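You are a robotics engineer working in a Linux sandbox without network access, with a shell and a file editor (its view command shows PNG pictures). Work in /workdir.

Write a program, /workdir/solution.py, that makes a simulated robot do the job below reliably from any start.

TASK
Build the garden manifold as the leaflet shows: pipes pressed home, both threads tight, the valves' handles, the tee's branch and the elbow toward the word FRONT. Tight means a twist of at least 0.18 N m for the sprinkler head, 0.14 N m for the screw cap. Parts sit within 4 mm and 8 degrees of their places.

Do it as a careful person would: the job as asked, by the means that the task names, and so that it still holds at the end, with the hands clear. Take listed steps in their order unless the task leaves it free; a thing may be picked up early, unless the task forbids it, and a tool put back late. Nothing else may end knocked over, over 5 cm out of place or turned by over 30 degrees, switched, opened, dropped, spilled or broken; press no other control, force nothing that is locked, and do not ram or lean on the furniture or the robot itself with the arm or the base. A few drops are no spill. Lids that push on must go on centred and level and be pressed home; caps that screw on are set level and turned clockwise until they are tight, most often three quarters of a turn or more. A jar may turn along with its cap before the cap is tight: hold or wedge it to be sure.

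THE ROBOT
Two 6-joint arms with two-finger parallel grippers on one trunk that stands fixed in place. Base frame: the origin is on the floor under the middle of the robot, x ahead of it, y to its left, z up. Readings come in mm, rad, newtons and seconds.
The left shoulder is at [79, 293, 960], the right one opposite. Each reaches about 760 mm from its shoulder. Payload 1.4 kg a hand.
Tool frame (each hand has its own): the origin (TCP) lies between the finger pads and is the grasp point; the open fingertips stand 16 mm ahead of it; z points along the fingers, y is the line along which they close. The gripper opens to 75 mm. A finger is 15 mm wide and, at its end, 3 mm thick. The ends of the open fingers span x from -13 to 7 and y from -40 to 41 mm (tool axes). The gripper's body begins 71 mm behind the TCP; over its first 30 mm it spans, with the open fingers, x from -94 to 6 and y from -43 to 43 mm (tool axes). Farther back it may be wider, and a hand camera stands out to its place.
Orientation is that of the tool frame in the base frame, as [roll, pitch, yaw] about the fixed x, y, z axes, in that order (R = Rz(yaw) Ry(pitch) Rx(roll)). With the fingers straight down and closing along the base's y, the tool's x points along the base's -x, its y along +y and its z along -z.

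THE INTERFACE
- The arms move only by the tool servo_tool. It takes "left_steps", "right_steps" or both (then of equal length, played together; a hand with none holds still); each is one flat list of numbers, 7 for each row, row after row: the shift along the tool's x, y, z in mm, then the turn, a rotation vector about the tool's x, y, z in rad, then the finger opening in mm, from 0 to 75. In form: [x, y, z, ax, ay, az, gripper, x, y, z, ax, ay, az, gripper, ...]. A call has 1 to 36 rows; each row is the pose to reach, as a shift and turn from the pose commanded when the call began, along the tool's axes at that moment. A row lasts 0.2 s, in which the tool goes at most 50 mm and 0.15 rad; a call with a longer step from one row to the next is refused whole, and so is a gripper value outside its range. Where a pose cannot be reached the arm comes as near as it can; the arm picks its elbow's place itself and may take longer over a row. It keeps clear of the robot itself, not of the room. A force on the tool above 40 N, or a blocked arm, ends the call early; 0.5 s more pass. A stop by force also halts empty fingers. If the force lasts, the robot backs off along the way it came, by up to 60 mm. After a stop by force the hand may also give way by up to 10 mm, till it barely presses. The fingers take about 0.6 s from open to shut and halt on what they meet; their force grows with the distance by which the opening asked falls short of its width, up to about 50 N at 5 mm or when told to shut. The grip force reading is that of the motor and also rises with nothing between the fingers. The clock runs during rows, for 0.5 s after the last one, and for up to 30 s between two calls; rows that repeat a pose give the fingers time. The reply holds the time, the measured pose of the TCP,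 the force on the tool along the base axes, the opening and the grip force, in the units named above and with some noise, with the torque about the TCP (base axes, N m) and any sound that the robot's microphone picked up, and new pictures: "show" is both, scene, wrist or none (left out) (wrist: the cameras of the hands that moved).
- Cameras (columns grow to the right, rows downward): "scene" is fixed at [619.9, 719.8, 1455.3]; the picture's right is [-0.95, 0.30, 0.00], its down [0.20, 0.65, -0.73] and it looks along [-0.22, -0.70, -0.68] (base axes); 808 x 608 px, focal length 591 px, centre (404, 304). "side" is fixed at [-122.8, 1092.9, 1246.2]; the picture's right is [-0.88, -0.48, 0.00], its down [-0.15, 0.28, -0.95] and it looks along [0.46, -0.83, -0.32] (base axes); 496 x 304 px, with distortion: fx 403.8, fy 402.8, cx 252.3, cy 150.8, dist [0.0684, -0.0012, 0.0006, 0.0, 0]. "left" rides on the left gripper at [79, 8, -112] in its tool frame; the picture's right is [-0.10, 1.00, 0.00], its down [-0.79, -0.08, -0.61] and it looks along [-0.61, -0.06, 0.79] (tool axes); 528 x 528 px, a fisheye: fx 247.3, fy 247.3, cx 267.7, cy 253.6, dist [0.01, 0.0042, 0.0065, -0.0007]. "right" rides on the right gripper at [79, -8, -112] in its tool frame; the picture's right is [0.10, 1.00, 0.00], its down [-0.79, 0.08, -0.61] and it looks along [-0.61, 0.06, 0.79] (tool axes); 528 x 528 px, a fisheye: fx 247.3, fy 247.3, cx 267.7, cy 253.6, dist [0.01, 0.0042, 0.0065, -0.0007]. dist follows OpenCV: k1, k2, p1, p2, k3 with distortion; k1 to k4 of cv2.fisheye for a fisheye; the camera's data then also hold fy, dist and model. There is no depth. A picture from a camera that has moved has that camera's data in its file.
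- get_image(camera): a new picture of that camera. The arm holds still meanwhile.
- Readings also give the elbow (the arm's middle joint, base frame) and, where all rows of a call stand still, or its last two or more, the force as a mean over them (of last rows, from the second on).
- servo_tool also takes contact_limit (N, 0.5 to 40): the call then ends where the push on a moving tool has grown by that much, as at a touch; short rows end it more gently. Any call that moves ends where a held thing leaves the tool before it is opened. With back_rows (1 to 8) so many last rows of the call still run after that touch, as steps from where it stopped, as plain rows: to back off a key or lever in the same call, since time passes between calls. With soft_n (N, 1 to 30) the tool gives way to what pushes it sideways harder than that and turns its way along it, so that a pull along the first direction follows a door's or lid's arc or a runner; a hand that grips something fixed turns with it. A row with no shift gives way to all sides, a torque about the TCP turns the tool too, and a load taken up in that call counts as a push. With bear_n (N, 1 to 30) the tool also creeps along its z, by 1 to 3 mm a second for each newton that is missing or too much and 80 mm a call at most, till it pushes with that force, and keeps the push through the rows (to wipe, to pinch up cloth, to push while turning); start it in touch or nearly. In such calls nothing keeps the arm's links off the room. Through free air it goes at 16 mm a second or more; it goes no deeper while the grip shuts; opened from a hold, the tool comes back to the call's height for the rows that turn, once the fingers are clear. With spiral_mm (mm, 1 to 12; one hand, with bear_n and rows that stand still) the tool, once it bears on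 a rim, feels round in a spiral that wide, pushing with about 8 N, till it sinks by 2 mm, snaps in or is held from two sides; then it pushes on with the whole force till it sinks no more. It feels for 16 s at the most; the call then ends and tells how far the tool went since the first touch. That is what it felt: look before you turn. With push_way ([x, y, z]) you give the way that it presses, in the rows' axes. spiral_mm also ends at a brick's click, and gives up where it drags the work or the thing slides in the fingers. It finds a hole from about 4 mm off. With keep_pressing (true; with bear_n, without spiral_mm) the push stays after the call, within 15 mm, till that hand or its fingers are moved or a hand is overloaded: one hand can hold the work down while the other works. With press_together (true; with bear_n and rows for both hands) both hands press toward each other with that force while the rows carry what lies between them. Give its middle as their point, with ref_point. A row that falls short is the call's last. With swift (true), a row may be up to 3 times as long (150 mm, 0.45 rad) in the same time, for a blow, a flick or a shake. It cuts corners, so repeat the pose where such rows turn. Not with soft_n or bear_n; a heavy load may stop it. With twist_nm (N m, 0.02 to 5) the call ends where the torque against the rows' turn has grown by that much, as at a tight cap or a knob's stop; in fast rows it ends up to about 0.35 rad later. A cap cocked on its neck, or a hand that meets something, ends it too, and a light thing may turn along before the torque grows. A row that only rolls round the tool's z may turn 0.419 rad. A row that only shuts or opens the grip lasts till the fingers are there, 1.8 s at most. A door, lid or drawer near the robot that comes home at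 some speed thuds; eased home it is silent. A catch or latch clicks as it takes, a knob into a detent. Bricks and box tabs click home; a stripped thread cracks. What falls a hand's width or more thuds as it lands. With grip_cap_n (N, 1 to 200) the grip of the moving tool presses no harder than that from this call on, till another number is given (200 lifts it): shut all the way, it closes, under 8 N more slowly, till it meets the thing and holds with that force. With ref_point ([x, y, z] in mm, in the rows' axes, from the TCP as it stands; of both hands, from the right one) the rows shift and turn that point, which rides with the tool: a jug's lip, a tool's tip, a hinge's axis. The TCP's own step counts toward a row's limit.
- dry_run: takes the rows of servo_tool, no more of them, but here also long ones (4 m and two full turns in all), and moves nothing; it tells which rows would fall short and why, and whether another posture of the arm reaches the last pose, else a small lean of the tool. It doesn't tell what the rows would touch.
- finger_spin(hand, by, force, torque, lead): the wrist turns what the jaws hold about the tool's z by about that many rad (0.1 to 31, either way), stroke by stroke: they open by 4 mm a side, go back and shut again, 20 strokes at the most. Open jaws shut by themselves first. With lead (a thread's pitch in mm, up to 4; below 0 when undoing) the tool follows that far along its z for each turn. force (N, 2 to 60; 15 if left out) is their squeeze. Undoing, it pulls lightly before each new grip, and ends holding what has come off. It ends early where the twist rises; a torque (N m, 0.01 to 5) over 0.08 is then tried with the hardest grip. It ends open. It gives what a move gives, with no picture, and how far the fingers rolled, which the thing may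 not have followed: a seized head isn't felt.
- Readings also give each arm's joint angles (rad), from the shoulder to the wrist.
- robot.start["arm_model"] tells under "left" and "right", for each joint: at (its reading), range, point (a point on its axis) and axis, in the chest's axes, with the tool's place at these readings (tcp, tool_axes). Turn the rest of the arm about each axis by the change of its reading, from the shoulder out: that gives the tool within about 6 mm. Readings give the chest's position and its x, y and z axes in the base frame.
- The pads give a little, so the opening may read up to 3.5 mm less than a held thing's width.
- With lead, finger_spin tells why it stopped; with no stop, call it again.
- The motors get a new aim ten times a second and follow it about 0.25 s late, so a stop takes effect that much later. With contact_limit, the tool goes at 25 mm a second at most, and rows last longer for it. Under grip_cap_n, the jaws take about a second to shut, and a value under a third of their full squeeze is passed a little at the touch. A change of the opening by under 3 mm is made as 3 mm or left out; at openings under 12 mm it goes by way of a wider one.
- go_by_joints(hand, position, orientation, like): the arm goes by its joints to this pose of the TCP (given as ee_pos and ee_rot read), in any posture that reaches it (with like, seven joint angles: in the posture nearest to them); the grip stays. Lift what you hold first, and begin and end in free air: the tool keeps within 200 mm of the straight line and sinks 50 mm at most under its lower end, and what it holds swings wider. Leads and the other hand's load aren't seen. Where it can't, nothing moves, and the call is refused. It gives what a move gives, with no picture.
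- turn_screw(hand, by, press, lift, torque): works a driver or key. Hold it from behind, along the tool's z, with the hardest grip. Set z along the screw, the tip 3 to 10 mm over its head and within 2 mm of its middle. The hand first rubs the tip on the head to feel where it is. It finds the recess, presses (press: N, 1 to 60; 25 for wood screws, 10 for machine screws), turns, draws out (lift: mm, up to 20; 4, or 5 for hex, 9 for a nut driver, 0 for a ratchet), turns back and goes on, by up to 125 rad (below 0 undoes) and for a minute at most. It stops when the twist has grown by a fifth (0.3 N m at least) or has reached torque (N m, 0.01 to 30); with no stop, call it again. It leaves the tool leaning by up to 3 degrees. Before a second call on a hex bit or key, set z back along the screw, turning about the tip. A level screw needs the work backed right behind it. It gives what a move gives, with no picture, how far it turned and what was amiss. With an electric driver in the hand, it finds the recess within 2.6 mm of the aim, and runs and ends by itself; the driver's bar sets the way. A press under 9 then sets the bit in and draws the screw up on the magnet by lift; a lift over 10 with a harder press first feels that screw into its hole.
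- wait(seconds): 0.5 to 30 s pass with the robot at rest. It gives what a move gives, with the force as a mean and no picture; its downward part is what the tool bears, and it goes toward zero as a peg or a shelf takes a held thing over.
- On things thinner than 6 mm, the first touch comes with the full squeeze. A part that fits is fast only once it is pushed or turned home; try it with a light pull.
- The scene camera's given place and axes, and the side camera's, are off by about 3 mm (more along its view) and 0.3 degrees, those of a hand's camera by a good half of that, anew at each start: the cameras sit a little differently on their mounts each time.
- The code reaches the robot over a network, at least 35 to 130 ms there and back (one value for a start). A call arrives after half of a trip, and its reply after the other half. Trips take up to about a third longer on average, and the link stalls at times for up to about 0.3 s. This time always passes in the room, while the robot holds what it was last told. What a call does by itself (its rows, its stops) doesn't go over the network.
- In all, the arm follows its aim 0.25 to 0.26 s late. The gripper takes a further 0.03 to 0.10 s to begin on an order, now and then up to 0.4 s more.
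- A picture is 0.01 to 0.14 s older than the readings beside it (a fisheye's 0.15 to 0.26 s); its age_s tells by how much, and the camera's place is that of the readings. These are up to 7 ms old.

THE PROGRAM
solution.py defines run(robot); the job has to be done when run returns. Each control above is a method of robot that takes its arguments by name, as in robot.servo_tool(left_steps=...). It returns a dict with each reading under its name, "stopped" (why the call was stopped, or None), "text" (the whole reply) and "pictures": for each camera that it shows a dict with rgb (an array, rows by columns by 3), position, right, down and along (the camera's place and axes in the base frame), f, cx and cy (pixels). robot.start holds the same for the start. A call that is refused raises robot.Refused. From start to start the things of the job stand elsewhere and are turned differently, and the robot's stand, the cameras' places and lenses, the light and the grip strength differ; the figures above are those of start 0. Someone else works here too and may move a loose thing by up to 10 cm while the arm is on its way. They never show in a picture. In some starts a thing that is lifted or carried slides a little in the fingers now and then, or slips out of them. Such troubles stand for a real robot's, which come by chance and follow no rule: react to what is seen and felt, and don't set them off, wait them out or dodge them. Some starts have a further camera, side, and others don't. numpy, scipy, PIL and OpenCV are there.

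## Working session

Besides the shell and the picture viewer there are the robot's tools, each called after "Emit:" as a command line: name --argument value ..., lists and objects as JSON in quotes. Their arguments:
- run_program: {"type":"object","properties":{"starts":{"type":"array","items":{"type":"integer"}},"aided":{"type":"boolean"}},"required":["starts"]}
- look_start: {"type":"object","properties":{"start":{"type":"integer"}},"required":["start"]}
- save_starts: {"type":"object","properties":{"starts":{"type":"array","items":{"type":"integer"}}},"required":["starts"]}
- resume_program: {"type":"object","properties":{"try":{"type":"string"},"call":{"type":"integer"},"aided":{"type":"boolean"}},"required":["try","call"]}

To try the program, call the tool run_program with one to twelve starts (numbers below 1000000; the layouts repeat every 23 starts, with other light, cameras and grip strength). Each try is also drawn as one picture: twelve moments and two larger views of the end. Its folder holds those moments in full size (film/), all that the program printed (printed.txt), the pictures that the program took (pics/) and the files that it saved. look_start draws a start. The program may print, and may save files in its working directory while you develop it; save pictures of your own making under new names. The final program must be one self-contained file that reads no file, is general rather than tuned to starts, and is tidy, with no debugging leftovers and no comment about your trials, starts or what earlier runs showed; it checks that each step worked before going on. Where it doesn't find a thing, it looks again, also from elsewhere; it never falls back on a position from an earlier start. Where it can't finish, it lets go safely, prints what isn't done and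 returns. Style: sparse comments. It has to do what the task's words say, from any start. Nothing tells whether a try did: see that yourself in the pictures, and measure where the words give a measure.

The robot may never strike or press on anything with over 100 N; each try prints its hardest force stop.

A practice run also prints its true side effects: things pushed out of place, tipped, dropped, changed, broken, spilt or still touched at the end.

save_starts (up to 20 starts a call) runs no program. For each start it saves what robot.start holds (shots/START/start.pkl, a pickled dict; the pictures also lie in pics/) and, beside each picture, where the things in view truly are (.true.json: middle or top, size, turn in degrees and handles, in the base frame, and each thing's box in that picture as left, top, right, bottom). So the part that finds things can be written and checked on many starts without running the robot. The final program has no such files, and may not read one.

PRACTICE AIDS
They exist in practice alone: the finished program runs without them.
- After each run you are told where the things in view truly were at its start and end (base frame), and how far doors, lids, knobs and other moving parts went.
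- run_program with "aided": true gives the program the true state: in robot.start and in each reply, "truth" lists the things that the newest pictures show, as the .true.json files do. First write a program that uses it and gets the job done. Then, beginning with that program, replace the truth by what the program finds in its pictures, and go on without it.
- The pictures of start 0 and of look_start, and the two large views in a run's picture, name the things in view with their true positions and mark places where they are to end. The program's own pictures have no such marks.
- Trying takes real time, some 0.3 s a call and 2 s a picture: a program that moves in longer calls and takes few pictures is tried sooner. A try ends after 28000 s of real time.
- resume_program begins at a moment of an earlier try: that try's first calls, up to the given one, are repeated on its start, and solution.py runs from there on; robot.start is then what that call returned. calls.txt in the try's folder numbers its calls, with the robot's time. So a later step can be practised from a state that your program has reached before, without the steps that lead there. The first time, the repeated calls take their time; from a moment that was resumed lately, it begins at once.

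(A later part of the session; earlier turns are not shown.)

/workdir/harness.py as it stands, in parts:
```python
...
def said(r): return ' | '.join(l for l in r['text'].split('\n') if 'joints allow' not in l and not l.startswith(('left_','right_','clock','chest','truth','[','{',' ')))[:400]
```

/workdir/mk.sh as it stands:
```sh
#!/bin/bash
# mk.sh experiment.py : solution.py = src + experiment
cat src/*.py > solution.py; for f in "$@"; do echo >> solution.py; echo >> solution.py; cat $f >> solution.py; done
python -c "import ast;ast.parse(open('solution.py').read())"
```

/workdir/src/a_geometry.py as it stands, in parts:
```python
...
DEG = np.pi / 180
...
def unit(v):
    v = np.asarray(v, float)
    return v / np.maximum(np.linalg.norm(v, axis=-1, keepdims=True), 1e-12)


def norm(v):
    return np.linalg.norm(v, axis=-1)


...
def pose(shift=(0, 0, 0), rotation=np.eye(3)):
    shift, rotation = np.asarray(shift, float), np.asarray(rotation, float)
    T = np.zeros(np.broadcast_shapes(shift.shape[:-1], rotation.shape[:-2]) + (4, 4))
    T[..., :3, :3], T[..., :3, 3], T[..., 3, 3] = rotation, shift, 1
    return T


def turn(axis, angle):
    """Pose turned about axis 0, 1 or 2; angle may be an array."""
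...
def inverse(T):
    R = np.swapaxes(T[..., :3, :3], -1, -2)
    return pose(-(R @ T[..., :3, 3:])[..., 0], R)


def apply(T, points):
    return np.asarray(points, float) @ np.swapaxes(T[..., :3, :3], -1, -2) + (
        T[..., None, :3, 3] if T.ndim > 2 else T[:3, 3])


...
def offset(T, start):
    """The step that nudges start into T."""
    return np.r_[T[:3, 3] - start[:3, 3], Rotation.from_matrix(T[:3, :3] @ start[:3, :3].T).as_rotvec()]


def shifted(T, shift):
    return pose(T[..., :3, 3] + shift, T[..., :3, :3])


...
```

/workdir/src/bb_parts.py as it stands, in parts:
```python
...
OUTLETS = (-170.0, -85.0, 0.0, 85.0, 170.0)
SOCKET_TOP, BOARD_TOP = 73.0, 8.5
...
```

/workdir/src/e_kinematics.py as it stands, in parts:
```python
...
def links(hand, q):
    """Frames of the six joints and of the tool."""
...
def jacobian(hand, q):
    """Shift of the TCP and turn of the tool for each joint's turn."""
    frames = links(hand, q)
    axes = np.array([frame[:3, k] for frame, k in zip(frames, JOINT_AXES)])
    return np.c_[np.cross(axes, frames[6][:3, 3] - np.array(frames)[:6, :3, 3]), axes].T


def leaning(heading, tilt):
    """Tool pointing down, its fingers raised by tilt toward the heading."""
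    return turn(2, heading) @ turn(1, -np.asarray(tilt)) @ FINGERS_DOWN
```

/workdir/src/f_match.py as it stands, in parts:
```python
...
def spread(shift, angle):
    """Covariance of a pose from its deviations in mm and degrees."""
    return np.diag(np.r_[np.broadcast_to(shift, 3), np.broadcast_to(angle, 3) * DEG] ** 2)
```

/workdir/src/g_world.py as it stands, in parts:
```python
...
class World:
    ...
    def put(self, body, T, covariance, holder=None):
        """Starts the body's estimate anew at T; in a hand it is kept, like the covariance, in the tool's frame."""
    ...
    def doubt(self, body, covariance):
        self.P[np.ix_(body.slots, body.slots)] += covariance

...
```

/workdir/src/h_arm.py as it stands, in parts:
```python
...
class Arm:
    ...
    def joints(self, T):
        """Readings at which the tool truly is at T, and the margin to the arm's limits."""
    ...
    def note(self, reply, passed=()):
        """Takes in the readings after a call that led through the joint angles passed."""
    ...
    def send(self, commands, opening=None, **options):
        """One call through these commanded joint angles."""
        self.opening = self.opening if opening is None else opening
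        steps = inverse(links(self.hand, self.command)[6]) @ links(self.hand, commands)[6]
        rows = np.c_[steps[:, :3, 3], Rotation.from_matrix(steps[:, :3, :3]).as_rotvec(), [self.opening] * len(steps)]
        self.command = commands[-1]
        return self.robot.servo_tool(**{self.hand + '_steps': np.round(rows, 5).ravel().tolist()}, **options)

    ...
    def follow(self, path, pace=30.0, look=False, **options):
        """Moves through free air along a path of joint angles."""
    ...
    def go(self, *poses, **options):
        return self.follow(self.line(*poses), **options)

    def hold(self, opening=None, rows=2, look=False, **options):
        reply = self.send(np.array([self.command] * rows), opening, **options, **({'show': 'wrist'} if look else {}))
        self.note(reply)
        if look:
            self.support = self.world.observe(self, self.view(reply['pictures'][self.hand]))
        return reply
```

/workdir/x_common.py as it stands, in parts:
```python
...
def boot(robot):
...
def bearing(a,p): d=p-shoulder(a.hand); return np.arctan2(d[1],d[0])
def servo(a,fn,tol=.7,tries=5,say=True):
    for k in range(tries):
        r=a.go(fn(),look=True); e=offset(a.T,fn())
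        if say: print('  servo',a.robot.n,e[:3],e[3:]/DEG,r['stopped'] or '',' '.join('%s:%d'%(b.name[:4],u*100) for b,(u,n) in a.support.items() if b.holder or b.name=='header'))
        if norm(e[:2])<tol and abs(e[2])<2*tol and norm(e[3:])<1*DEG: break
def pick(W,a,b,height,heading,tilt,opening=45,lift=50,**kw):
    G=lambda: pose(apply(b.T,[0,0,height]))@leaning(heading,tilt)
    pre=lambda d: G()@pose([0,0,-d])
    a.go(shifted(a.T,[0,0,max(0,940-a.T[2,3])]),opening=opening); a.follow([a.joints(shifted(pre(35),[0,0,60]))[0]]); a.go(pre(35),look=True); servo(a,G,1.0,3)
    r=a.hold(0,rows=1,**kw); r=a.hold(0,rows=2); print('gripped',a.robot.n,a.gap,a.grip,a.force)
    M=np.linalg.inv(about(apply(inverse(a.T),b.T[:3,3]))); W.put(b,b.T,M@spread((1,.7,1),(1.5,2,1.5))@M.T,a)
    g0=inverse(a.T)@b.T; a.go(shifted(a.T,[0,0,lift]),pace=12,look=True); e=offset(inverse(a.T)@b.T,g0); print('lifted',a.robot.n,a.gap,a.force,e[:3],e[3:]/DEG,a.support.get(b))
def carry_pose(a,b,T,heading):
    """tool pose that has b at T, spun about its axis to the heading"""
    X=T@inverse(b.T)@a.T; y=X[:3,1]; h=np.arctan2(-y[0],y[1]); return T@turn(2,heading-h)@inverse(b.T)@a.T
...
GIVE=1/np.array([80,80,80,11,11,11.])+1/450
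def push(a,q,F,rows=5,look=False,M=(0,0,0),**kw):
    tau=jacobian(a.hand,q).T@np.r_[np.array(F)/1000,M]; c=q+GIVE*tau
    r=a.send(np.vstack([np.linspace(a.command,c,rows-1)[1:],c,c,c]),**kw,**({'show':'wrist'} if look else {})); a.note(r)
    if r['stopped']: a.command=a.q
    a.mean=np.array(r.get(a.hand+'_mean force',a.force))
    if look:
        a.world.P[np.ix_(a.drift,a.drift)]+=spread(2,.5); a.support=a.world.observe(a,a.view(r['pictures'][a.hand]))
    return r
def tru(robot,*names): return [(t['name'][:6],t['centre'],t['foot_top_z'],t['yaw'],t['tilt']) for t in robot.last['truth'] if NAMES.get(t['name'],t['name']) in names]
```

View /workdir/runs/012_start55/film.png

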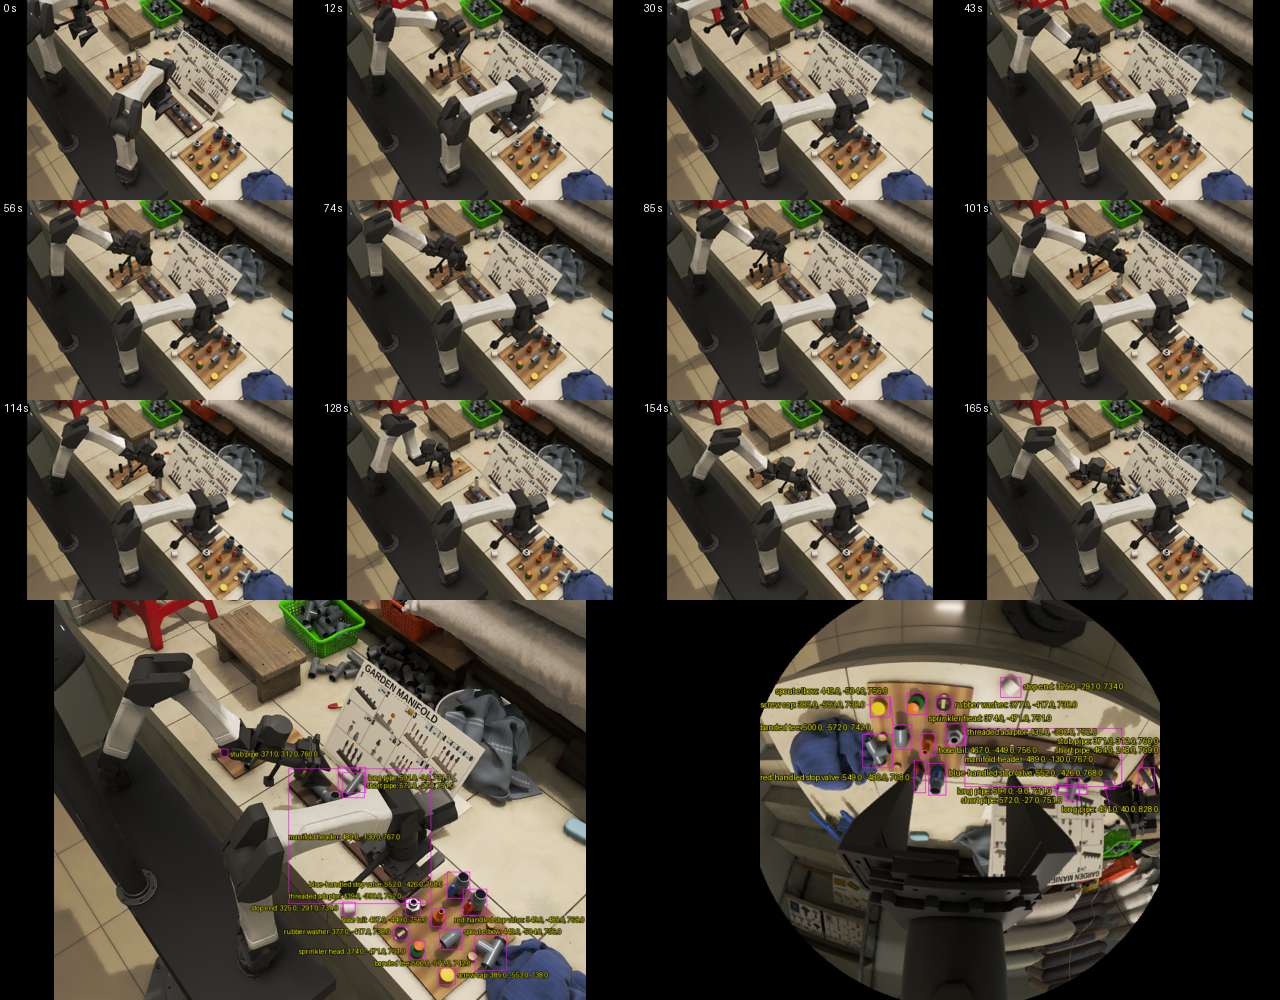

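```bash
cd /workdir && cat >> x_common.py <<'E'
def loaded(a,q,F,M=(0,0,0)): return q+GIVE*(jacobian(a.hand,q).T@np.r_[np.array(F)/1000,M])
def pulse(a,q,F,up=5,stay=3,**kw):
    c=loaded(a,q,F); n=max(up,int(norm(offset(*links(a.hand,np.array([c,q]))[6])[:3])/32)+1)
    r=a.send(np.vstack([np.linspace(a.command,c,n+1)[1:],[c]*stay,np.linspace(c,loaded(a,q,unit(F)*2),n+1)[1:]]),**kw); a.note(r)
    if r['stopped']: a.command=a.q
    return r
def min_tilt(a,p,heading,margin=.12):
    for t in range(0,80,2):
        if a.joints(pose(p)@leaning(heading,t*DEG))[1]>margin and a.joints(pose(p+[0,0,30])@leaning(heading,t*DEG))[1]>.05: return t*DEG
E
cat > x2.py <<'E'
RESUME=()
def main(robot):
    W,A,get=boot(robot); a=A['left']; H=get('header')[0]; k=0 if H.T[1,0]<0 else 3; b=sorted(get('long pipe'),key=lambda b:b.T[0,3])[0]
    S=lambda z: H.T@pose([OUTLETS[k],0,SOCKET_TOP+z]); tilt=45*DEG
    pick(W,a,b,100,bearing(a,b.T[:3,3]),tilt,lift=130)
    hd=bearing(a,S(0)[:3,3]); a.follow([a.joints(carry_pose(a,b,S(60),hd))[0]],look=True)
    rel=lambda:(inverse(S(0))@b.T)[:3,3]
    for t in range(5):
        servo(a,lambda: carry_pose(a,b,S(3),hd),1.0,say=False); p=rel(); a.go(shifted(a.T,[0,0,-4-p[2]]),pace=2,look=True); print('enter',p,rel(),a.force,a.torque)
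        if rel()[2]<-2.2: break
        a.go(shifted(a.T,[0,0,5]))
    a.go(shifted(a.T,[0,0,-21-rel()[2]]),pace=3,look=True); print('in',rel(),a.force); q0=a.q
    for F in range(6,44,3):
        r=pulse(a,q0,[0,0,-F])
        if said(r): print(F,round(norm(offset(*links('left',np.array([loaded(a,q0,[0,0,-F]),q0]))[6])[:3])),(loaded(a,q0,[0,0,-F])-q0)[3]/DEG,said(r)[:90])
        if r['stopped']: break
    a.hold(45,rows=3); a.command=a.q; W.put(b,b.T,spread((1,1,3),2)); a.go(a.T@pose([0,0,-40]),look=True); print('end',rel())
E
cat > x3.py <<'E'
RESUME=()
def main(robot):
    W,A,get=boot(robot); a=A['right']; H=get('header')[0]; b=get('screw cap')[0]
    S=lambda z: H.T@pose([OUTLETS[4],0,93.1+z]); hd=bearing(a,S(0)[:3,3]); tilt=max(min_tilt(a,S(20)[:3,3],hd+d) for d in (-.6,0,.6)); print('tilt',tilt/DEG)
    pick(W,a,b,20,bearing(a,b.T[:3,3]),tilt,opening=50,lift=130)
    a.follow([a.joints(carry_pose(a,b,S(40),hd+.6))[0]],look=True)
    rel=lambda:(inverse(S(0))@b.T)[:3,3]
    servo(a,lambda: carry_pose(a,b,S(3),hd+.6),.8); p=rel(); a.go(shifted(a.T,[0,0,-5-p[2]]),pace=2,look=True); print('enter',p,rel(),a.force,a.torque,said(robot.last))
    r=push(a,a.q,[0,0,-3],look=True); print('lean',rel(),a.mean,said(r),tru(robot,'screw cap'))
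    for stroke in range(9):
        T0=a.T; c=S(0)[:3,3]; c[:2]=b.T[:2,3]
        for k in range(1,5):
            Ts=np.array([pose(c)@turn(2,-.3*(k-1+u))@pose(-c)@T0 for u in (.25,.5,.75,1,1,1)]); q=a.joints(Ts)[0]; way=np.sign(q[3]-q[0])
            r=a.send(np.array([loaded(a,x,[0,0,-3])+a.friction*way*[1,0,0,0,1,1] for x in q])); a.note(r)
            lag=offset(Ts[-1],a.T); print(stroke,k,'z',rel(),'lag %.1f'%(lag[5]/DEG),r['right_mean force'],a.torque,said(r))
            if r['stopped']: a.command=a.q
            if abs(a.torque[2])>.45: break
        tight=abs(a.torque[2])>.45
        r=push(a,a.q,[0,0,-1]); a.hold(46,rows=2); a.command=a.q; W.put(b,b.T,spread((1,1,2),2)); W.doubt(H,spread((1,1,.1),(.2,.2,.3)))
        G=lambda h:pose(apply(b.T,[0,0,20]))@leaning(h,tilt)
        a.go(G(hd),G(hd+.6),look=True); print('regrip',rel(),tru(robot,'screw cap','header'))
        if tight: break
        servo(a,lambda:G(hd+.6),1,2,say=False); a.hold(0,rows=2); W.put(b,b.T,spread(1,1.5),a)
    a.go(a.T@pose([0,0,-40]),look=True); print('end',rel())
E
./mk.sh harness.py x_common.py x2.py
```

```text
(no output)
```

Emit:
run_program --starts '[46,47,48,50,52,54,56,59,60,63]' --aided true

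```text
start 46: the program ran to its end; ended at 108 s after 50 calls; force stops 0; side effects: none; picture: runs/013_start46/film.png
truly, at the start (base frame, mm): manifold header middle [564.0, 48.0, 767.0], turned -90.0 degrees; threaded adaptor middle [486.0, -223.0, 752.0], turned -66.0 degrees; rubber washer middle [427.0, -256.0, 738.0], turned -90.0 degrees; blue-handled stop valve middle [602.0, -256.0, 768.0], turned -90.0 degrees; red-handled stop valve middle [602.0, -311.0, 768.0], turned -90.0 degrees; banded tee middle [611.0, -382.0, 768.0], turned 145.0 degrees; hose tail middle [519.0, -283.0, 756.0], turned -90.0 degrees; spout elbow middle [504.0, -338.0, 756.0], turned -90.0 degrees; stop end middle [465.0, -448.0, 733.0], turned 1.0 degrees; long pipe middle [594.0, 411.0, 786.0], turned -92.0 degrees; short pipe middle [531.0, 412.0, 769.0], turned -92.0 degrees; short pipe middle [480.0, 337.0, 740.0], turned 29.0 degrees; long pipe middle [559.0, 348.0, 786.0], turned -92.0 degrees; sprinkler head middle [427.0, -311.0, 751.0], turned -90.0 degrees; screw cap middle [521.0, -427.0, 736.0], turned 167.0 degrees; stub pipe middle [405.0, 416.0, 760.0], turned -92.0 degrees
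truly, at the end (base frame, mm): manifold header middle [564.0, 48.0, 767.0], turned -90.0 degrees; threaded adaptor middle [486.0, -223.0, 752.0], turned -66.0 degrees; rubber washer middle [427.0, -256.0, 738.0], turned -90.0 degrees; blue-handled stop valve middle [602.0, -256.0, 768.0], turned -90.0 degrees; red-handled stop valve middle [602.0, -311.0, 768.0], turned -90.0 degrees; banded tee middle [611.0, -382.0, 768.0], turned 145.0 degrees; hose tail middle [519.0, -283.0, 756.0], turned -90.0 degrees; spout elbow middle [504.0, -338.0, 756.0], turned -90.0 degrees; stop end middle [465.0, -448.0, 733.0], turned 1.0 degrees; long pipe middle [593.0, 411.0, 786.0], turned -92.0 degrees; short pipe middle [530.0, 412.0, 769.0], turned -92.0 degrees; short pipe middle [480.0, 337.0, 740.0], turned 29.0 degrees; long pipe middle [634.0, 215.0, 773.0], turned -94.0 degrees; sprinkler head middle [427.0, -311.0, 751.0], turned -90.0 degrees; screw cap middle [521.0, -427.0, 736.0], turned 167.0 degrees; stub pipe middle [404.0, 416.0, 760.0], turned -92.0 degrees
  servo 16 [ 0.29 -0.13 -0.8 ] [-0.03  0.09  0.38]  head:44
gripped 18 20.8 49.9 [-1.5  0.5  0.2]
lifted 19 20.8 [ 0.1 -0.1 -0.9] [-0.48 -0.17 -0.17] [-0.14 -0.87 -0.  ] (np.float64(0.6750133298276526), np.float64(295.1095392528659))
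enter [-1.03 -1.04  2.72] [ 0.28  0.46 -1.84] [-0.2 -0.2  0. ] [-0.01  0.04 -0.03]
enter [-0.02 -0.89  3.15] [ 1.56 -0.85 -0.07] [0.  1.1 1. ] [0.02 0.01 0.02]
enter [0.56 1.18 4.21] [1.06 2.67 0.01] [-0.4 -0.9  0.3] [0.04 0.01 0.01]
enter [ 0.05 -0.68  3.14] [0.24 2.22 1.85] [0.  0.2 0.7] [-0.01  0.03 -0.03]
enter [0.28 0.59 4.22] [ 0.6   4.88 -0.08] [-0.7 -0.2  1.9] [ 0.02  0.07 -0.02]
in [ 1.64 18.93  0.08] [-1.3 -1.3  5.3]
27 231 21.400962712242617 stops so far: 1 | stopped in row 10 (left hand): the arm was blocked; the commanded pose i
end [ -2.29  16.75 -10.21]

start 47: the program ran to its end; ended at 113 s after 51 calls; force stops 0; side effects: none; picture: runs/013_start47/film.png
truly, at the start (base frame, mm): manifold header middle [497.0, 64.0, 767.0], turned -96.0 degrees; threaded adaptor middle [377.0, -206.0, 752.0], turned -116.0 degrees; rubber washer middle [377.0, -255.0, 738.0], turned -90.0 degrees; blue-handled stop valve middle [552.0, -256.0, 768.0], turned -90.0 degrees; red-handled stop valve middle [552.0, -310.0, 768.0], turned -90.0 degrees; banded tee middle [548.0, -366.0, 768.0], turned -90.0 degrees; hose tail middle [469.0, -283.0, 756.0], turned -90.0 degrees; spout elbow middle [454.0, -338.0, 756.0], turned -90.0 degrees; stop end middle [534.0, -418.0, 744.0], turned 80.0 degrees; long pipe middle [559.0, 412.0, 786.0], turned -90.0 degrees; short pipe middle [481.0, 397.0, 740.0], turned 45.0 degrees; short pipe middle [463.0, 348.0, 769.0], turned -90.0 degrees; long pipe middle [526.0, 348.0, 786.0], turned -90.0 degrees; sprinkler head middle [375.0, -335.0, 744.0], turned -155.0 degrees; screw cap middle [379.0, -390.0, 738.0], turned -27.0 degrees; stub pipe middle [370.0, 412.0, 760.0], turned -90.0 degrees
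truly, at the end (base frame, mm): manifold header middle [499.0, 64.0, 767.0], turned -96.0 degrees; threaded adaptor middle [377.0, -206.0, 752.0], turned -116.0 degrees; rubber washer middle [377.0, -255.0, 738.0], turned -90.0 degrees; blue-handled stop valve middle [552.0, -256.0, 768.0], turned -90.0 degrees; red-handled stop valve middle [552.0, -310.0, 768.0], turned -90.0 degrees; banded tee middle [548.0, -366.0, 768.0], turned -90.0 degrees; hose tail middle [469.0, -283.0, 756.0], turned -90.0 degrees; spout elbow middle [454.0, -338.0, 756.0], turned -90.0 degrees; stop end middle [534.0, -418.0, 744.0], turned 80.0 degrees; long pipe middle [559.0, 412.0, 786.0], turned -90.0 degrees; short pipe middle [482.0, 398.0, 740.0], turned 33.0 degrees; short pipe middle [463.0, 348.0, 769.0], turned -90.0 degrees; long pipe middle [517.0, 233.0, 828.0], turned -107.0 degrees; sprinkler head middle [375.0, -335.0, 744.0], turned -155.0 degrees; screw cap middle [379.0, -390.0, 738.0], turned -27.0 degrees; stub pipe middle [370.0, 412.0, 760.0], turned -90.0 degrees
  servo 16 [-0.77 -1.39 -0.21] [-0.24  0.04  0.04]  head:57
  servo 17 [ 1.05 -1.12  0.86] [-0.18  0.18 -0.09]  head:58
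  servo 18 [1.31 0.36 0.94] [ 0.26 -0.32 -0.1 ]  head:56
gripped 20 20.8 54.3 [1.1 0.1 0.1]
lifted 21 20.8 [-1.  -0.3 -0.8] [-0.8   0.22  0.15] [ 0.41 -0.85 -0.14] (np.float64(0.5845163962028733), np.float64(319.0779117522804))
enter [-0.37 -0.02  3.28] [-1.4   2.76  0.05] [-1.1 -0.7  2.9] [0.02 0.17 0.01]
enter [-0.68 -0.1   2.8 ] [-0.38  2.54 -0.67] [ 0.6 -0.1  2. ] [-0.01  0.07  0.01]
enter [-0.6  -0.68  4.07] [ 0.79  0.97 -1.71] [ 1.  -0.6  0.6] [0.06 0.04 0.  ]
enter [0.22 0.38 4.41] [ 0.63  1.17 -4.6 ] [-0.6  0.3 -0.6] [ 0.    0.   -0.06]
in [  0.64   4.07 -12.81] [-3.5  1.2  6.1]
18 140 13.20575345423839 heard: snap
33 244 24.21054799943705 stops so far: 1 | stopped in row 11 (left hand): the arm was blocked; the commanded pose i
end [ -0.48  -9.87 -34.76]

start 48: the program ran to its end; ended at 115 s after 55 calls; force stops 0; side effects: none; picture: runs/013_start48/film.png
truly, at the start (base frame, mm): manifold header middle [464.0, -95.0, 767.0], turned -92.0 degrees; threaded adaptor middle [355.0, -353.0, 752.0], turned -12.0 degrees; rubber washer middle [327.0, -406.0, 738.0], turned -90.0 degrees; blue-handled stop valve middle [502.0, -406.0, 768.0], turned -90.0 degrees; red-handled stop valve middle [502.0, -461.0, 768.0], turned -90.0 degrees; banded tee middle [498.0, -516.0, 768.0], turned -90.0 degrees; hose tail middle [446.0, -445.0, 756.0], turned 11.0 degrees; spout elbow middle [404.0, -488.0, 756.0], turned -90.0 degrees; stop end middle [490.0, -594.0, 733.0], turned 3.0 degrees; long pipe middle [499.0, 261.0, 786.0], turned -89.0 degrees; short pipe middle [436.0, 260.0, 769.0], turned -89.0 degrees; short pipe middle [405.0, 195.0, 769.0], turned -89.0 degrees; long pipe middle [468.0, 197.0, 786.0], turned -89.0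 degrees; sprinkler head middle [342.0, -458.0, 744.0], turned -95.0 degrees; screw cap middle [296.0, -507.0, 738.0], turned -38.0 degrees; stub pipe middle [310.0, 257.0, 760.0], turned -89.0 degrees
truly, at the end (base frame, mm): manifold header middle [464.0, -95.0, 767.0], turned -92.0 degrees; threaded adaptor middle [355.0, -353.0, 752.0], turned -12.0 degrees; rubber washer middle [327.0, -406.0, 738.0], turned -90.0 degrees; blue-handled stop valve middle [502.0, -406.0, 768.0], turned -90.0 degrees; red-handled stop valve middle [502.0, -461.0, 768.0], turned -90.0 degrees; banded tee middle [498.0, -516.0, 768.0], turned -90.0 degrees; hose tail middle [446.0, -445.0, 756.0], turned 11.0 degrees; spout elbow middle [404.0, -488.0, 756.0], turned -90.0 degrees; stop end middle [490.0, -594.0, 733.0], turned 3.0 degrees; long pipe middle [499.0, 262.0, 786.0], turned -89.0 degrees; short pipe middle [436.0, 260.0, 769.0], turned -89.0 degrees; short pipe middle [405.0, 195.0, 769.0], turned -89.0 degrees; long pipe middle [533.0, -1.0, 731.0], turned 0.0 degrees; sprinkler head middle [342.0, -458.0, 744.0], turned -95.0 degrees; screw cap middle [296.0, -507.0, 738.0], turned -38.0 degrees; stub pipe middle [310.0, 257.0, 760.0], turned -89.0 degrees
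  servo 16 [0.13 0.13 1.18] [ 0.01  0.11 -0.04]  head:61
gripped 18 20.8 58.4 [-1.   0.7  0.4]
lifted 19 20.8 [ 0.9  0.5 -0.6] [-1.69  1.44  1.08] [ 0.06 -1.24  0.36] (np.float64(0.5796199551545669), np.float64(419.207077020856))
enter [1.14 1.23 5.12] [3.13 6.03 0.12] [ 0.4 -0.4  1.4] [0.01 0.02 0.  ]
enter [-0.95 -0.02  2.61] [ 0.11  0.02 -1.55] [-0.2 -0.2  0.5] [0.02 0.06 0.  ]
enter [-0.82  0.31  3.73] [ 0.31  1.46 -0.93] [0.8 0.8 0.6] [0.05 0.02 0.02]
enter [-0.86 -0.18  3.07] [-0.07  1.62 -0.69] [-0.3 -0.1  0.9] [ 0.02  0.05 -0.01]
enter [-1.43  0.98  3.18] [ 0.33  1.74 -0.69] [0.4 0.4 0.3] [ 0.    0.01 -0.02]
in [ 7.96 17.48 -0.24] [-0.6  1.6  5.6]
27 229 23.450735463419647 stops so far: 1 | stopped in row 11 (left hand): the arm was blocked; the commanded pose i
end [  9.28  10.37 -12.7 ]

start 50: the program ran to its end; ended at 115 s after 55 calls; force stops 0; side effects: none; picture: runs/013_start50/film.png
truly, at the start (base frame, mm): manifold header middle [533.0, 53.0, 767.0], turned -91.0 degrees; threaded adaptor middle [420.0, -157.0, 743.0], turned -44.0 degrees; rubber washer middle [427.0, -256.0, 738.0], turned -90.0 degrees; blue-handled stop valve middle [602.0, -256.0, 768.0], turned -90.0 degrees; red-handled stop valve middle [602.0, -311.0, 768.0], turned -90.0 degrees; banded tee middle [598.0, -366.0, 768.0], turned -90.0 degrees; hose tail middle [478.0, -236.0, 756.0], turned 126.0 degrees; spout elbow middle [504.0, -338.0, 756.0], turned -90.0 degrees; stop end middle [379.0, -444.0, 733.0], turned 150.0 degrees; long pipe middle [611.0, 418.0, 786.0], turned -90.0 degrees; short pipe middle [548.0, 418.0, 769.0], turned -90.0 degrees; short pipe middle [515.0, 355.0, 769.0], turned -90.0 degrees; long pipe middle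 [578.0, 354.0, 786.0], turned -90.0 degrees; sprinkler head middle [427.0, -311.0, 751.0], turned -90.0 degrees; screw cap middle [438.0, -380.0, 738.0], turned -179.0 degrees; stub pipe middle [422.0, 419.0, 760.0], turned -90.0 degrees
truly, at the end (base frame, mm): manifold header middle [532.0, 54.0, 767.0], turned -91.0 degrees; threaded adaptor middle [420.0, -157.0, 743.0], turned -44.0 degrees; rubber washer middle [427.0, -256.0, 738.0], turned -90.0 degrees; blue-handled stop valve middle [602.0, -256.0, 768.0], turned -90.0 degrees; red-handled stop valve middle [602.0, -311.0, 768.0], turned -90.0 degrees; banded tee middle [598.0, -366.0, 768.0], turned -90.0 degrees; hose tail middle [478.0, -236.0, 756.0], turned 126.0 degrees; spout elbow middle [504.0, -338.0, 756.0], turned -90.0 degrees; stop end middle [379.0, -444.0, 733.0], turned 150.0 degrees; long pipe middle [611.0, 418.0, 786.0], turned -90.0 degrees; short pipe middle [548.0, 418.0, 769.0], turned -90.0 degrees; short pipe middle [515.0, 355.0, 769.0], turned -90.0 degrees; long pipe middle [566.0, 216.0, 796.0], turned -106.0 degrees; sprinkler head middle [427.0, -311.0, 751.0], turned -90.0 degrees; screw cap middle [438.0, -380.0, 738.0], turned -179.0 degrees; stub pipe middle [422.0, 419.0, 760.0], turned -90.0 degrees
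  servo 16 [-2.95 -0.53 -0.92] [ 0.05  0.1  -0.05]  head:60
  servo 17 [-0.85 -0.18 -1.51] [ 0.03 -0.02  0.04]  head:59
gripped 19 20.8 59.9 [-0.6  0.   0.4]
lifted 20 20.8 [-0.3  0.2 -0.9] [-1.51 -0.08  1.63] [-0.27 -1.96  0.02] (np.float64(0.5534698704169465), np.float64(428.7436523743875))
enter [ 0.58 -0.63  1.77] [-1.25  3.25  0.26] [ 0.1 -0.1  0.4] [-0.05  0.02 -0.04]
enter [ 0.85 -0.52  1.55] [ 0.98  1.38 -1.68] [ 0.3 -0.6  0.2] [-0.01  0.   -0.02]
enter [ 0.17 -0.35  1.28] [ 1.36  1.75 -1.07] [-0.2  0.   0. ] [0.02 0.01 0.01]
enter [ 0.66 -0.98  2.94] [ 1.17  1.23 -1.51] [-0.1  0.2 -0.1] [0.   0.05 0.05]
enter [0.78 0.33 4.35] [ 1.28  0.65 -1.46] [-0.8 -0.4  0. ] [0.02 0.03 0.06]
in [ 4.07 17.66 -0.46] [-1.6  0.5  4.2]
27 224 21.881292807285774 stops so far: 1 | stopped in row 10 (left hand): the arm was blocked; the commanded pose i
end [ 3.66 16.02 -9.65]

start 52: the program ran to its end; ended at 106 s after 45 calls; force stops 0; side effects: none; picture: runs/013_start52/film.png
truly, at the start (base frame, mm): manifold header middle [418.0, -44.0, 767.0], turned -86.0 degrees; threaded adaptor middle [306.0, -155.0, 736.0], turned 93.0 degrees; rubber washer middle [327.0, -356.0, 738.0], turned -90.0 degrees; blue-handled stop valve middle [502.0, -356.0, 768.0], turned -90.0 degrees; red-handled stop valve middle [502.0, -411.0, 768.0], turned -90.0 degrees; banded tee middle [498.0, -466.0, 768.0], turned -90.0 degrees; hose tail middle [393.0, -392.0, 756.0], turned -98.0 degrees; spout elbow middle [404.0, -438.0, 756.0], turned -90.0 degrees; stop end middle [343.0, -492.0, 744.0], turned 128.0 degrees; long pipe middle [495.0, 313.0, 786.0], turned -89.0 degrees; short pipe middle [432.0, 312.0, 769.0], turned -89.0 degrees; short pipe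 middle [399.0, 248.0, 769.0], turned -89.0 degrees; long pipe middle [462.0, 249.0, 786.0], turned -89.0 degrees; sprinkler head middle [351.0, -403.0, 744.0], turned -5.0 degrees; screw cap middle [496.0, -527.0, 736.0], turned -88.0 degrees; stub pipe middle [306.0, 310.0, 760.0], turned -89.0 degrees
truly, at the end (base frame, mm): manifold header middle [420.0, -45.0, 767.0], turned -86.0 degrees; threaded adaptor middle [306.0, -155.0, 736.0], turned 93.0 degrees; rubber washer middle [327.0, -356.0, 738.0], turned -90.0 degrees; blue-handled stop valve middle [502.0, -356.0, 768.0], turned -90.0 degrees; red-handled stop valve middle [502.0, -411.0, 768.0], turned -90.0 degrees; banded tee middle [498.0, -466.0, 768.0], turned -90.0 degrees; hose tail middle [393.0, -392.0, 756.0], turned -98.0 degrees; spout elbow middle [404.0, -438.0, 756.0], turned -90.0 degrees; stop end middle [343.0, -492.0, 744.0], turned 128.0 degrees; long pipe middle [494.0, 313.0, 786.0], turned -89.0 degrees; short pipe middle [431.0, 312.0, 769.0], turned -89.0 degrees; short pipe middle [399.0, 248.0, 769.0], turned -89.0 degrees; long pipe middle [408.0, 125.0, 828.0], turned -108.0 degrees; sprinkler head middle [351.0, -403.0, 744.0], turned -5.0 degrees; screw cap middle [496.0, -527.0, 736.0], turned -88.0 degrees; stub pipe middle [305.0, 311.0, 760.0], turned -89.0 degrees
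  servo 16 [-2.36 -1.   -1.26] [ 0.02  0.45 -0.02]  head:67
  servo 17 [-0.55 -1.27 -0.51] [-0.02  0.23 -0.02]  head:69
  servo 18 [ 1.8  -0.95  1.32] [ 0.05 -0.45 -0.4 ]  head:69
gripped 20 20.6 50.3 [ 1.5 -0.9 -0.4]
lifted 21 20.6 [ 0.1  0.  -0.7] [-0.87  0.31  0.13] [-0.42 -0.9   0.25] (np.float64(0.5715723809676795), np.float64(290.8960373457908))
enter [-0.43 -0.95  3.48] [3.67 5.68 1.79] [ 0.1 -0.5  2.2] [0.08 0.12 0.  ]
enter [ 0.72 -0.45  3.33] [-0.31 -0.67 -4.97] [-0.4 -0.2  0.5] [ 0.01  0.04 -0.06]
in [ -0.49  -0.96 -20.01] [-0.8  0.3  3.4]
18 134 14.342029800374245 heard: snap
36 254 28.68405960074849 stops so far: 1 | stopped in row 12 (left hand): the arm was blocked; the commanded pose i
end [  0.58   0.24 -23.21]

start 54: the program ran to its end; ended at 100 s after 46 calls; force stops 0; side effects: none; picture: runs/013_start54/film.png
truly, at the start (base frame, mm): manifold header middle [509.0, 115.0, 767.0], turned -95.0 degrees; threaded adaptor middle [378.0, -100.0, 743.0], turned -50.0 degrees; rubber washer middle [377.0, -206.0, 738.0], turned -90.0 degrees; blue-handled stop valve middle [552.0, -206.0, 768.0], turned -90.0 degrees; red-handled stop valve middle [552.0, -261.0, 768.0], turned -90.0 degrees; banded tee middle [548.0, -316.0, 768.0], turned -90.0 degrees; hose tail middle [469.0, -233.0, 756.0], turned -90.0 degrees; spout elbow middle [454.0, -288.0, 756.0], turned -90.0 degrees; stop end middle [365.0, -319.0, 744.0], turned 167.0 degrees; long pipe middle [544.0, 460.0, 786.0], turned -90.0 degrees; short pipe middle [481.0, 460.0, 769.0], turned -90.0 degrees; short pipe middle [448.0, 396.0, 769.0], turned -90.0 degrees; long pipe middle [511.0, 396.0, 786.0], turned -90.0 degrees; sprinkler head middle [377.0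, -261.0, 751.0], turned -90.0 degrees; screw cap middle [404.0, -377.0, 736.0], turned -150.0 degrees; stub pipe middle [355.0, 459.0, 760.0], turned -90.0 degrees
truly, at the end (base frame, mm): manifold header middle [510.0, 115.0, 767.0], turned -95.0 degrees; threaded adaptor middle [378.0, -100.0, 743.0], turned -50.0 degrees; rubber washer middle [377.0, -206.0, 738.0], turned -90.0 degrees; blue-handled stop valve middle [552.0, -206.0, 768.0], turned -90.0 degrees; red-handled stop valve middle [552.0, -261.0, 768.0], turned -90.0 degrees; banded tee middle [548.0, -316.0, 768.0], turned -90.0 degrees; hose tail middle [469.0, -233.0, 756.0], turned -90.0 degrees; spout elbow middle [454.0, -288.0, 756.0], turned -90.0 degrees; stop end middle [365.0, -319.0, 744.0], turned 167.0 degrees; long pipe middle [544.0, 460.0, 786.0], turned -90.0 degrees; short pipe middle [481.0, 460.0, 769.0], turned -90.0 degrees; short pipe middle [448.0, 396.0, 769.0], turned -90.0 degrees; long pipe middle [525.0, 284.0, 828.0], turned -104.0 degrees; sprinkler head middle [377.0, -261.0, 751.0], turned -90.0 degrees; screw cap middle [404.0, -377.0, 736.0], turned -150.0 degrees; stub pipe middle [355.0, 459.0, 760.0], turned -90.0 degrees
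  servo 16 [ 0.18 -1.7  -2.64] [-0.14  0.24 -0.22]  head:46
  servo 17 [-0.03  0.52 -1.85] [0.36 0.2  0.17]  head:46
gripped 19 20.7 59.5 [ 0.8 -0.3  1.7]
lifted 20 20.7 [ 1.1 -0.7 -1.1] [-0.32 -0.03 -0.61] [ 0.1  -0.47 -0.09] (np.float64(0.7115738133022899), np.float64(278.4877988476426))
enter [-1.79 -0.14  2.73] [-1.79  3.5  -0.15] [ 0.3 -0.5  1.8] [-0.03  0.05  0.04]
enter [0.16 0.67 4.35] [ 0.24  1.32 -3.18] [ 0.  -1.1  0.5] [0.   0.03 0.01]
in [  0.21   1.45 -14.45] [-3.2  0.   5.7]
15 113 9.975262217189776 heard: snap
30 215 19.950524434379556 stops so far: 1 | stopped in row 10 (left hand): the arm was blocked; the commanded pose i
end [  0.66  -9.   -22.59]

start 56: the program ran to its end; ended at 115 s after 53 calls; force stops 0; side effects: none; picture: runs/013_start56/film.png
truly, at the start (base frame, mm): manifold header middle [520.0, -40.0, 767.0], turned -90.0 degrees; threaded adaptor middle [400.0, -286.0, 743.0], turned 148.0 degrees; rubber washer middle [377.0, -356.0, 738.0], turned -90.0 degrees; blue-handled stop valve middle [552.0, -356.0, 768.0], turned -90.0 degrees; red-handled stop valve middle [552.0, -411.0, 768.0], turned -90.0 degrees; banded tee middle [548.0, -466.0, 768.0], turned -90.0 degrees; hose tail middle [453.0, -362.0, 756.0], turned -31.0 degrees; spout elbow middle [454.0, -438.0, 756.0], turned -90.0 degrees; stop end middle [546.0, -512.0, 744.0], turned 58.0 degrees; long pipe middle [571.0, 314.0, 786.0], turned -90.0 degrees; short pipe middle [508.0, 314.0, 769.0], turned -90.0 degrees; short pipe middle [502.0, 237.0, 740.0], turned 150.0 degrees; long pipe middle [537.0, 250.0, 786.0], turned -90.0 degrees; sprinkler head middle [377.0, -411.0, 751.0], turned -90.0 degrees; screw cap middle [378.0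, -513.0, 738.0], turned 149.0 degrees; stub pipe middle [382.0, 314.0, 760.0], turned -90.0 degrees
truly, at the end (base frame, mm): manifold header middle [520.0, -40.0, 767.0], turned -90.0 degrees; threaded adaptor middle [400.0, -286.0, 743.0], turned 148.0 degrees; rubber washer middle [377.0, -356.0, 738.0], turned -90.0 degrees; blue-handled stop valve middle [552.0, -356.0, 768.0], turned -90.0 degrees; red-handled stop valve middle [552.0, -411.0, 768.0], turned -90.0 degrees; banded tee middle [548.0, -466.0, 768.0], turned -90.0 degrees; hose tail middle [453.0, -362.0, 756.0], turned -31.0 degrees; spout elbow middle [454.0, -438.0, 756.0], turned -90.0 degrees; stop end middle [546.0, -512.0, 744.0], turned 58.0 degrees; long pipe middle [570.0, 314.0, 786.0], turned -90.0 degrees; short pipe middle [507.0, 314.0, 769.0], turned -90.0 degrees; short pipe middle [501.0, 237.0, 740.0], turned 150.0 degrees; long pipe middle [521.0, 130.0, 828.0], turned -104.0 degrees; sprinkler head middle [377.0, -411.0, 751.0], turned -90.0 degrees; screw cap middle [378.0, -513.0, 738.0], turned 149.0 degrees; stub pipe middle [382.0, 314.0, 760.0], turned -90.0 degrees
  servo 16 [-0.69  0.06 -2.71] [0.02 0.39 0.07]  head:55
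  servo 17 [ 0.64 -0.54 -0.93] [-0.08 -0.05 -0.04]  head:54
gripped 19 20.8 52.0 [0.5 0.  0.3]
lifted 20 20.8 [ 0.1  0.1 -1.1] [-1.16 -0.41  0.41] [-0.24 -1.11  0.02] (np.float64(0.5294200178255554), np.float64(309.2432657450174))
enter [-0.45 -0.31  1.49] [ 0.18  1.37 -1.2 ] [-1.1  0.3  3.3] [0.02 0.13 0.01]
enter [-0.34  0.65  4.31] [ 0.63  1.45 -1.4 ] [-0.5 -0.4  2.6] [ 0.03  0.08 -0.01]
enter [0.78 1.03 4.59] [ 1.2   0.96 -1.39] [-0.5  0.3  1.4] [ 0.06  0.06 -0.02]
enter [ 1.23 -0.39  4.07] [ 0.38  1.14 -1.48] [-0.2  0.5  2.7] [0.02 0.15 0.  ]
enter [0.2  0.9  3.07] [ 0.41  0.63 -4.45] [ 0.7  1.2 -0.1] [ 0.    0.03 -0.02]
in [  0.5    0.59 -16.25] [-1.1  1.3  4.9]
24 195 18.40398799861548 heard: snap
30 238 23.004984998269354 stops so far: 1 | stopped in row 11 (left hand): the arm was blocked; the commanded pose i
end [ -0.47  -1.26 -23.75]

start 59: the program ran to its end; ended at 114 s after 52 calls; force stops 0; side effects: none; picture: runs/013_start59/film.png
truly, at the start (base frame, mm): manifold header middle [530.0, 102.0, 767.0], turned -90.0 degrees; threaded adaptor middle [423.0, -98.0, 743.0], turned 105.0 degrees; rubber washer middle [377.0, -205.0, 738.0], turned -90.0 degrees; blue-handled stop valve middle [552.0, -206.0, 768.0], turned -90.0 degrees; red-handled stop valve middle [552.0, -260.0, 768.0], turned -90.0 degrees; banded tee middle [548.0, -316.0, 768.0], turned -90.0 degrees; hose tail middle [469.0, -233.0, 756.0], turned -90.0 degrees; spout elbow middle [454.0, -288.0, 756.0], turned -90.0 degrees; stop end middle [359.0, -307.0, 744.0], turned 17.0 degrees; long pipe middle [558.0, 473.0, 786.0], turned -84.0 degrees; short pipe middle [495.0, 466.0, 769.0], turned -84.0 degrees; short pipe middle [469.0, 399.0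, 769.0], turned -84.0 degrees; long pipe middle [532.0, 406.0, 786.0], turned -84.0 degrees; sprinkler head middle [377.0, -260.0, 751.0], turned -90.0 degrees; screw cap middle [423.0, -380.0, 735.0], turned -80.0 degrees; stub pipe middle [370.0, 453.0, 760.0], turned -84.0 degrees
truly, at the end (base frame, mm): manifold header middle [527.0, 102.0, 767.0], turned -89.0 degrees; threaded adaptor middle [423.0, -98.0, 743.0], turned 105.0 degrees; rubber washer middle [377.0, -205.0, 738.0], turned -90.0 degrees; blue-handled stop valve middle [552.0, -206.0, 768.0], turned -90.0 degrees; red-handled stop valve middle [552.0, -260.0, 768.0], turned -90.0 degrees; banded tee middle [548.0, -316.0, 768.0], turned -90.0 degrees; hose tail middle [469.0, -233.0, 756.0], turned -90.0 degrees; spout elbow middle [454.0, -288.0, 756.0], turned -90.0 degrees; stop end middle [359.0, -307.0, 744.0], turned 17.0 degrees; long pipe middle [558.0, 473.0, 786.0], turned -84.0 degrees; short pipe middle [495.0, 466.0, 769.0], turned -84.0 degrees; short pipe middle [469.0, 399.0, 769.0], turned -84.0 degrees; long pipe middle [560.0, 236.0, 761.0], turned 141.0 degrees; sprinkler head middle [377.0, -260.0, 751.0], turned -90.0 degrees; screw cap middle [423.0, -380.0, 735.0], turned -80.0 degrees; stub pipe middle [370.0, 453.0, 760.0], turned -84.0 degrees
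  servo 16 [-1.41 -1.1  -1.32] [-0.03  0.4  -0.35]  head:53
  servo 17 [1.61 0.64 1.4 ] [ 0.18 -0.34  0.11]  head:54
  servo 18 [ 0.34 -0.86  0.3 ] [-0.09  0.01 -0.37]  head:58
gripped 20 20.9 58.4 [ 0.6 -0.1  0.3]
lifted 21 20.9 [-0.5 -0.4 -1.1] [-0.99 -0.18  1.3 ] [-0.3  -1.92  0.04] (np.float64(0.6579810960829656), np.float64(421.42133101612353))
enter [ 0.09 -0.26  1.69] [-0.03  1.49 -1.41] [0.4 0.4 0. ] [0.   0.01 0.  ]
enter [-0.72  0.63  4.81] [ 0.94  2.3  -0.62] [-2.1  1.2  2.6] [0.05 0.12 0.01]
enter [ 0.9  -0.47  3.01] [ 1.07  2.4  -0.44] [-0.4 -0.4  1. ] [-0.03  0.03  0.02]
enter [ 0.   -0.65  3.25] [ 0.39  1.53 -1.48] [-0.4  0.1  1.3] [-0.02  0.07  0.  ]
enter [ 0.85 -0.53  3.94] [-0.72  1.74 -0.9 ] [-0.9 -0.8 -0.1] [-0.03 -0.02  0.02]
in [-0.88  8.58 -0.02] [-2.8  0.7  7.8]
33 236 22.119403564580907 stops so far: 1 | stopped in row 12 (left hand): the arm was blocked; the commanded pose i
end [  1.88  31.92 -24.14]

start 60: the program ran to its end; ended at 117 s after 56 calls; force stops 0; side effects: none; picture: runs/013_start60/film.png
truly, at the start (base frame, mm): manifold header middle [520.0, -40.0, 767.0], turned -90.0 degrees; threaded adaptor middle [414.0, -252.0, 743.0], turned -154.0 degrees; rubber washer middle [377.0, -356.0, 738.0], turned -90.0 degrees; blue-handled stop valve middle [552.0, -356.0, 768.0], turned -90.0 degrees; red-handled stop valve middle [552.0, -411.0, 768.0], turned -90.0 degrees; banded tee middle [548.0, -466.0, 768.0], turned -90.0 degrees; hose tail middle [491.0, -366.0, 756.0], turned -20.0 degrees; spout elbow middle [454.0, -438.0, 756.0], turned -90.0 degrees; stop end middle [430.0, -484.0, 744.0], turned -94.0 degrees; long pipe middle [541.0, 325.0, 786.0], turned -84.0 degrees; short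 pipe middle [478.0, 318.0, 769.0], turned -84.0 degrees; short pipe middle [451.0, 251.0, 769.0], turned -84.0 degrees; long pipe middle [514.0, 258.0, 786.0], turned -84.0 degrees; sprinkler head middle [377.0, -411.0, 751.0], turned -90.0 degrees; screw cap middle [365.0, -504.0, 738.0], turned 60.0 degrees; stub pipe middle [352.0, 306.0, 760.0], turned -84.0 degrees
truly, at the end (base frame, mm): manifold header middle [520.0, -40.0, 767.0], turned -90.0 degrees; threaded adaptor middle [414.0, -252.0, 743.0], turned -154.0 degrees; rubber washer middle [377.0, -356.0, 738.0], turned -90.0 degrees; blue-handled stop valve middle [552.0, -356.0, 768.0], turned -90.0 degrees; red-handled stop valve middle [552.0, -411.0, 768.0], turned -90.0 degrees; banded tee middle [548.0, -466.0, 768.0], turned -90.0 degrees; hose tail middle [491.0, -366.0, 756.0], turned -20.0 degrees; spout elbow middle [454.0, -438.0, 756.0], turned -90.0 degrees; stop end middle [430.0, -484.0, 744.0], turned -94.0 degrees; long pipe middle [540.0, 325.0, 786.0], turned -84.0 degrees; short pipe middle [478.0, 318.0, 769.0], turned -84.0 degrees; short pipe middle [451.0, 251.0, 769.0], turned -84.0 degrees; long pipe middle [585.0, 69.0, 731.0], turned 0.0 degrees; sprinkler head middle [377.0, -411.0, 751.0], turned -90.0 degrees; screw cap middle [365.0, -504.0, 738.0], turned 60.0 degrees; stub pipe middle [352.0, 306.0, 760.0], turned -84.0 degrees
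  servo 16 [-1.38 -0.75 -1.92] [-0.07  0.33 -0.18]  head:63
  servo 17 [ 0.93  0.4  -0.17] [ 0.18 -0.2   0.2 ]  head:65
  servo 18 [-0.48 -0.17 -1.27] [-0.07  0.29 -0.38]  head:64
gripped 20 20.8 49.6 [ 1.5 -0.3  0.2]
lifted 21 20.8 [-0.6  0.5 -1.3] [-0.18  0.05 -0.07] [-0.03 -0.34  0.03] (np.float64(0.5462657183056417), np.float64(361.9419874680052))
enter [-0.02  0.68  2.24] [ 0.47  2.11 -0.43] [-0.3  0.5  0.4] [-0.01  0.05  0.  ]
enter [1.03 0.29 2.57] [ 1.02  1.72 -0.76] [-0.8  0.8  3.2] [0.06 0.17 0.03]
enter [0.42 1.12 4.12] [3.03 4.58 0.38] [-0.7 -0.1  2.8] [-0.03  0.13  0.01]
enter [0.61 0.3  3.71] [ 1.27  1.8  -0.67] [-0.9  0.1  1.1] [ 0.02  0.06 -0.03]
enter [-0.76  0.06  3.19] [ 1.07  1.11 -1.29] [-0.6  0.7  1.9] [ 0.06  0.05 -0.01]
in [ 6.15 14.12  0.05] [-1.9  0.9  6. ]
27 229 22.666346495455727 stops so far: 1 | stopped in row 11 (left hand): the arm was blocked; the commanded pose i
end [ 4.33  8.19 -7.9 ]

start 63: the program ran to its end; ended at 137 s after 63 calls; force stops 0; side effects: none; picture: runs/013_start63/film.png
truly, at the start (base frame, mm): manifold header middle [418.0, -41.0, 767.0], turned -84.0 degrees; threaded adaptor middle [501.0, -313.0, 752.0], turned -92.0 degrees; rubber washer middle [331.0, -351.0, 738.0], turned -94.0 degrees; blue-handled stop valve middle [506.0, -362.0, 768.0], turned -94.0 degrees; red-handled stop valve middle [502.0, -417.0, 768.0], turned -94.0 degrees; banded tee middle [495.0, -471.0, 768.0], turned -94.0 degrees; hose tail middle [421.0, -384.0, 756.0], turned -94.0 degrees; spout elbow middle [403.0, -438.0, 756.0], turned -94.0 degrees; stop end middle [490.0, -516.0, 744.0], turned -106.0 degrees; long pipe middle [524.0, 328.0, 786.0], turned -89.0 degrees; short pipe middle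 [461.0, 327.0, 769.0], turned -89.0 degrees; short pipe middle [429.0, 263.0, 769.0], turned -89.0 degrees; long pipe middle [492.0, 264.0, 786.0], turned -89.0 degrees; sprinkler head middle [328.0, -405.0, 751.0], turned -94.0 degrees; screw cap middle [281.0, -453.0, 736.0], turned 154.0 degrees; stub pipe middle [335.0, 325.0, 760.0], turned -89.0 degrees
truly, at the end (base frame, mm): manifold header middle [417.0, -41.0, 767.0], turned -84.0 degrees; threaded adaptor middle [501.0, -313.0, 752.0], turned -92.0 degrees; rubber washer middle [331.0, -351.0, 738.0], turned -94.0 degrees; blue-handled stop valve middle [506.0, -362.0, 768.0], turned -94.0 degrees; red-handled stop valve middle [502.0, -417.0, 768.0], turned -94.0 degrees; banded tee middle [495.0, -471.0, 768.0], turned -94.0 degrees; hose tail middle [421.0, -384.0, 756.0], turned -94.0 degrees; spout elbow middle [403.0, -438.0, 756.0], turned -94.0 degrees; stop end middle [490.0, -516.0, 744.0], turned -106.0 degrees; long pipe middle [524.0, 328.0, 786.0], turned -89.0 degrees; short pipe middle [461.0, 327.0, 769.0], turned -89.0 degrees; short pipe middle [429.0, 263.0, 769.0], turned -89.0 degrees; long pipe middle [467.0, 75.0, 753.0], turned 79.0 degrees; sprinkler head middle [328.0, -405.0, 751.0], turned -94.0 degrees; screw cap middle [281.0, -453.0, 736.0], turned 154.0 degrees; stub pipe middle [335.0, 325.0, 760.0], turned -89.0 degrees
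  servo 16 [-1.77  0.03  0.23] [ 0.08  0.23 -0.12]  head:58
  servo 17 [0.2  0.25 0.17] [0.1  0.07 0.1 ]  head:54
gripped 19 20.7 51.0 [-0.4  0.5 -0.3]
lifted 20 21.0 [-0.7  0.9 -0.6] [-1.57  0.54  1.06] [-0.35 -1.33  0.28] (np.float64(0.5392841897396434), np.float64(398.6931633763333))
enter [2.2  0.12 3.97] [ 1.25  1.05 -1.17] [-0.5 -0.1  1.4] [0.09 0.07 0.01]
enter [-0.84  2.46  2.73] [3.09 4.8  0.2 ] [-0.2  0.7  1. ] [ 0.02  0.04 -0.01]
enter [ 0.05 -1.37  1.95] [ 0.96  0.06 -1.33] [ 0.2 -1.2  0.3] [-0.03  0.04  0.04]
enter [-0.13 -0.1   1.92] [ 0.33  0.9  -1.91] [0.8 0.3 0.2] [ 0.02 -0.02 -0.04]
enter [-0.67 -0.92  1.62] [ 1.21  1.86 -0.61] [-0.8 -0.3  2.4] [0.04 0.1  0.01]
in [12.02 18.52  0.13] [-2.3  1.6  6.9]
36 254 28.47904602441366 stops so far: 1 | stopped in row 11 (left hand): the arm was blocked; the commanded pose i
end [  9.92  14.55 -15.2 ]
```

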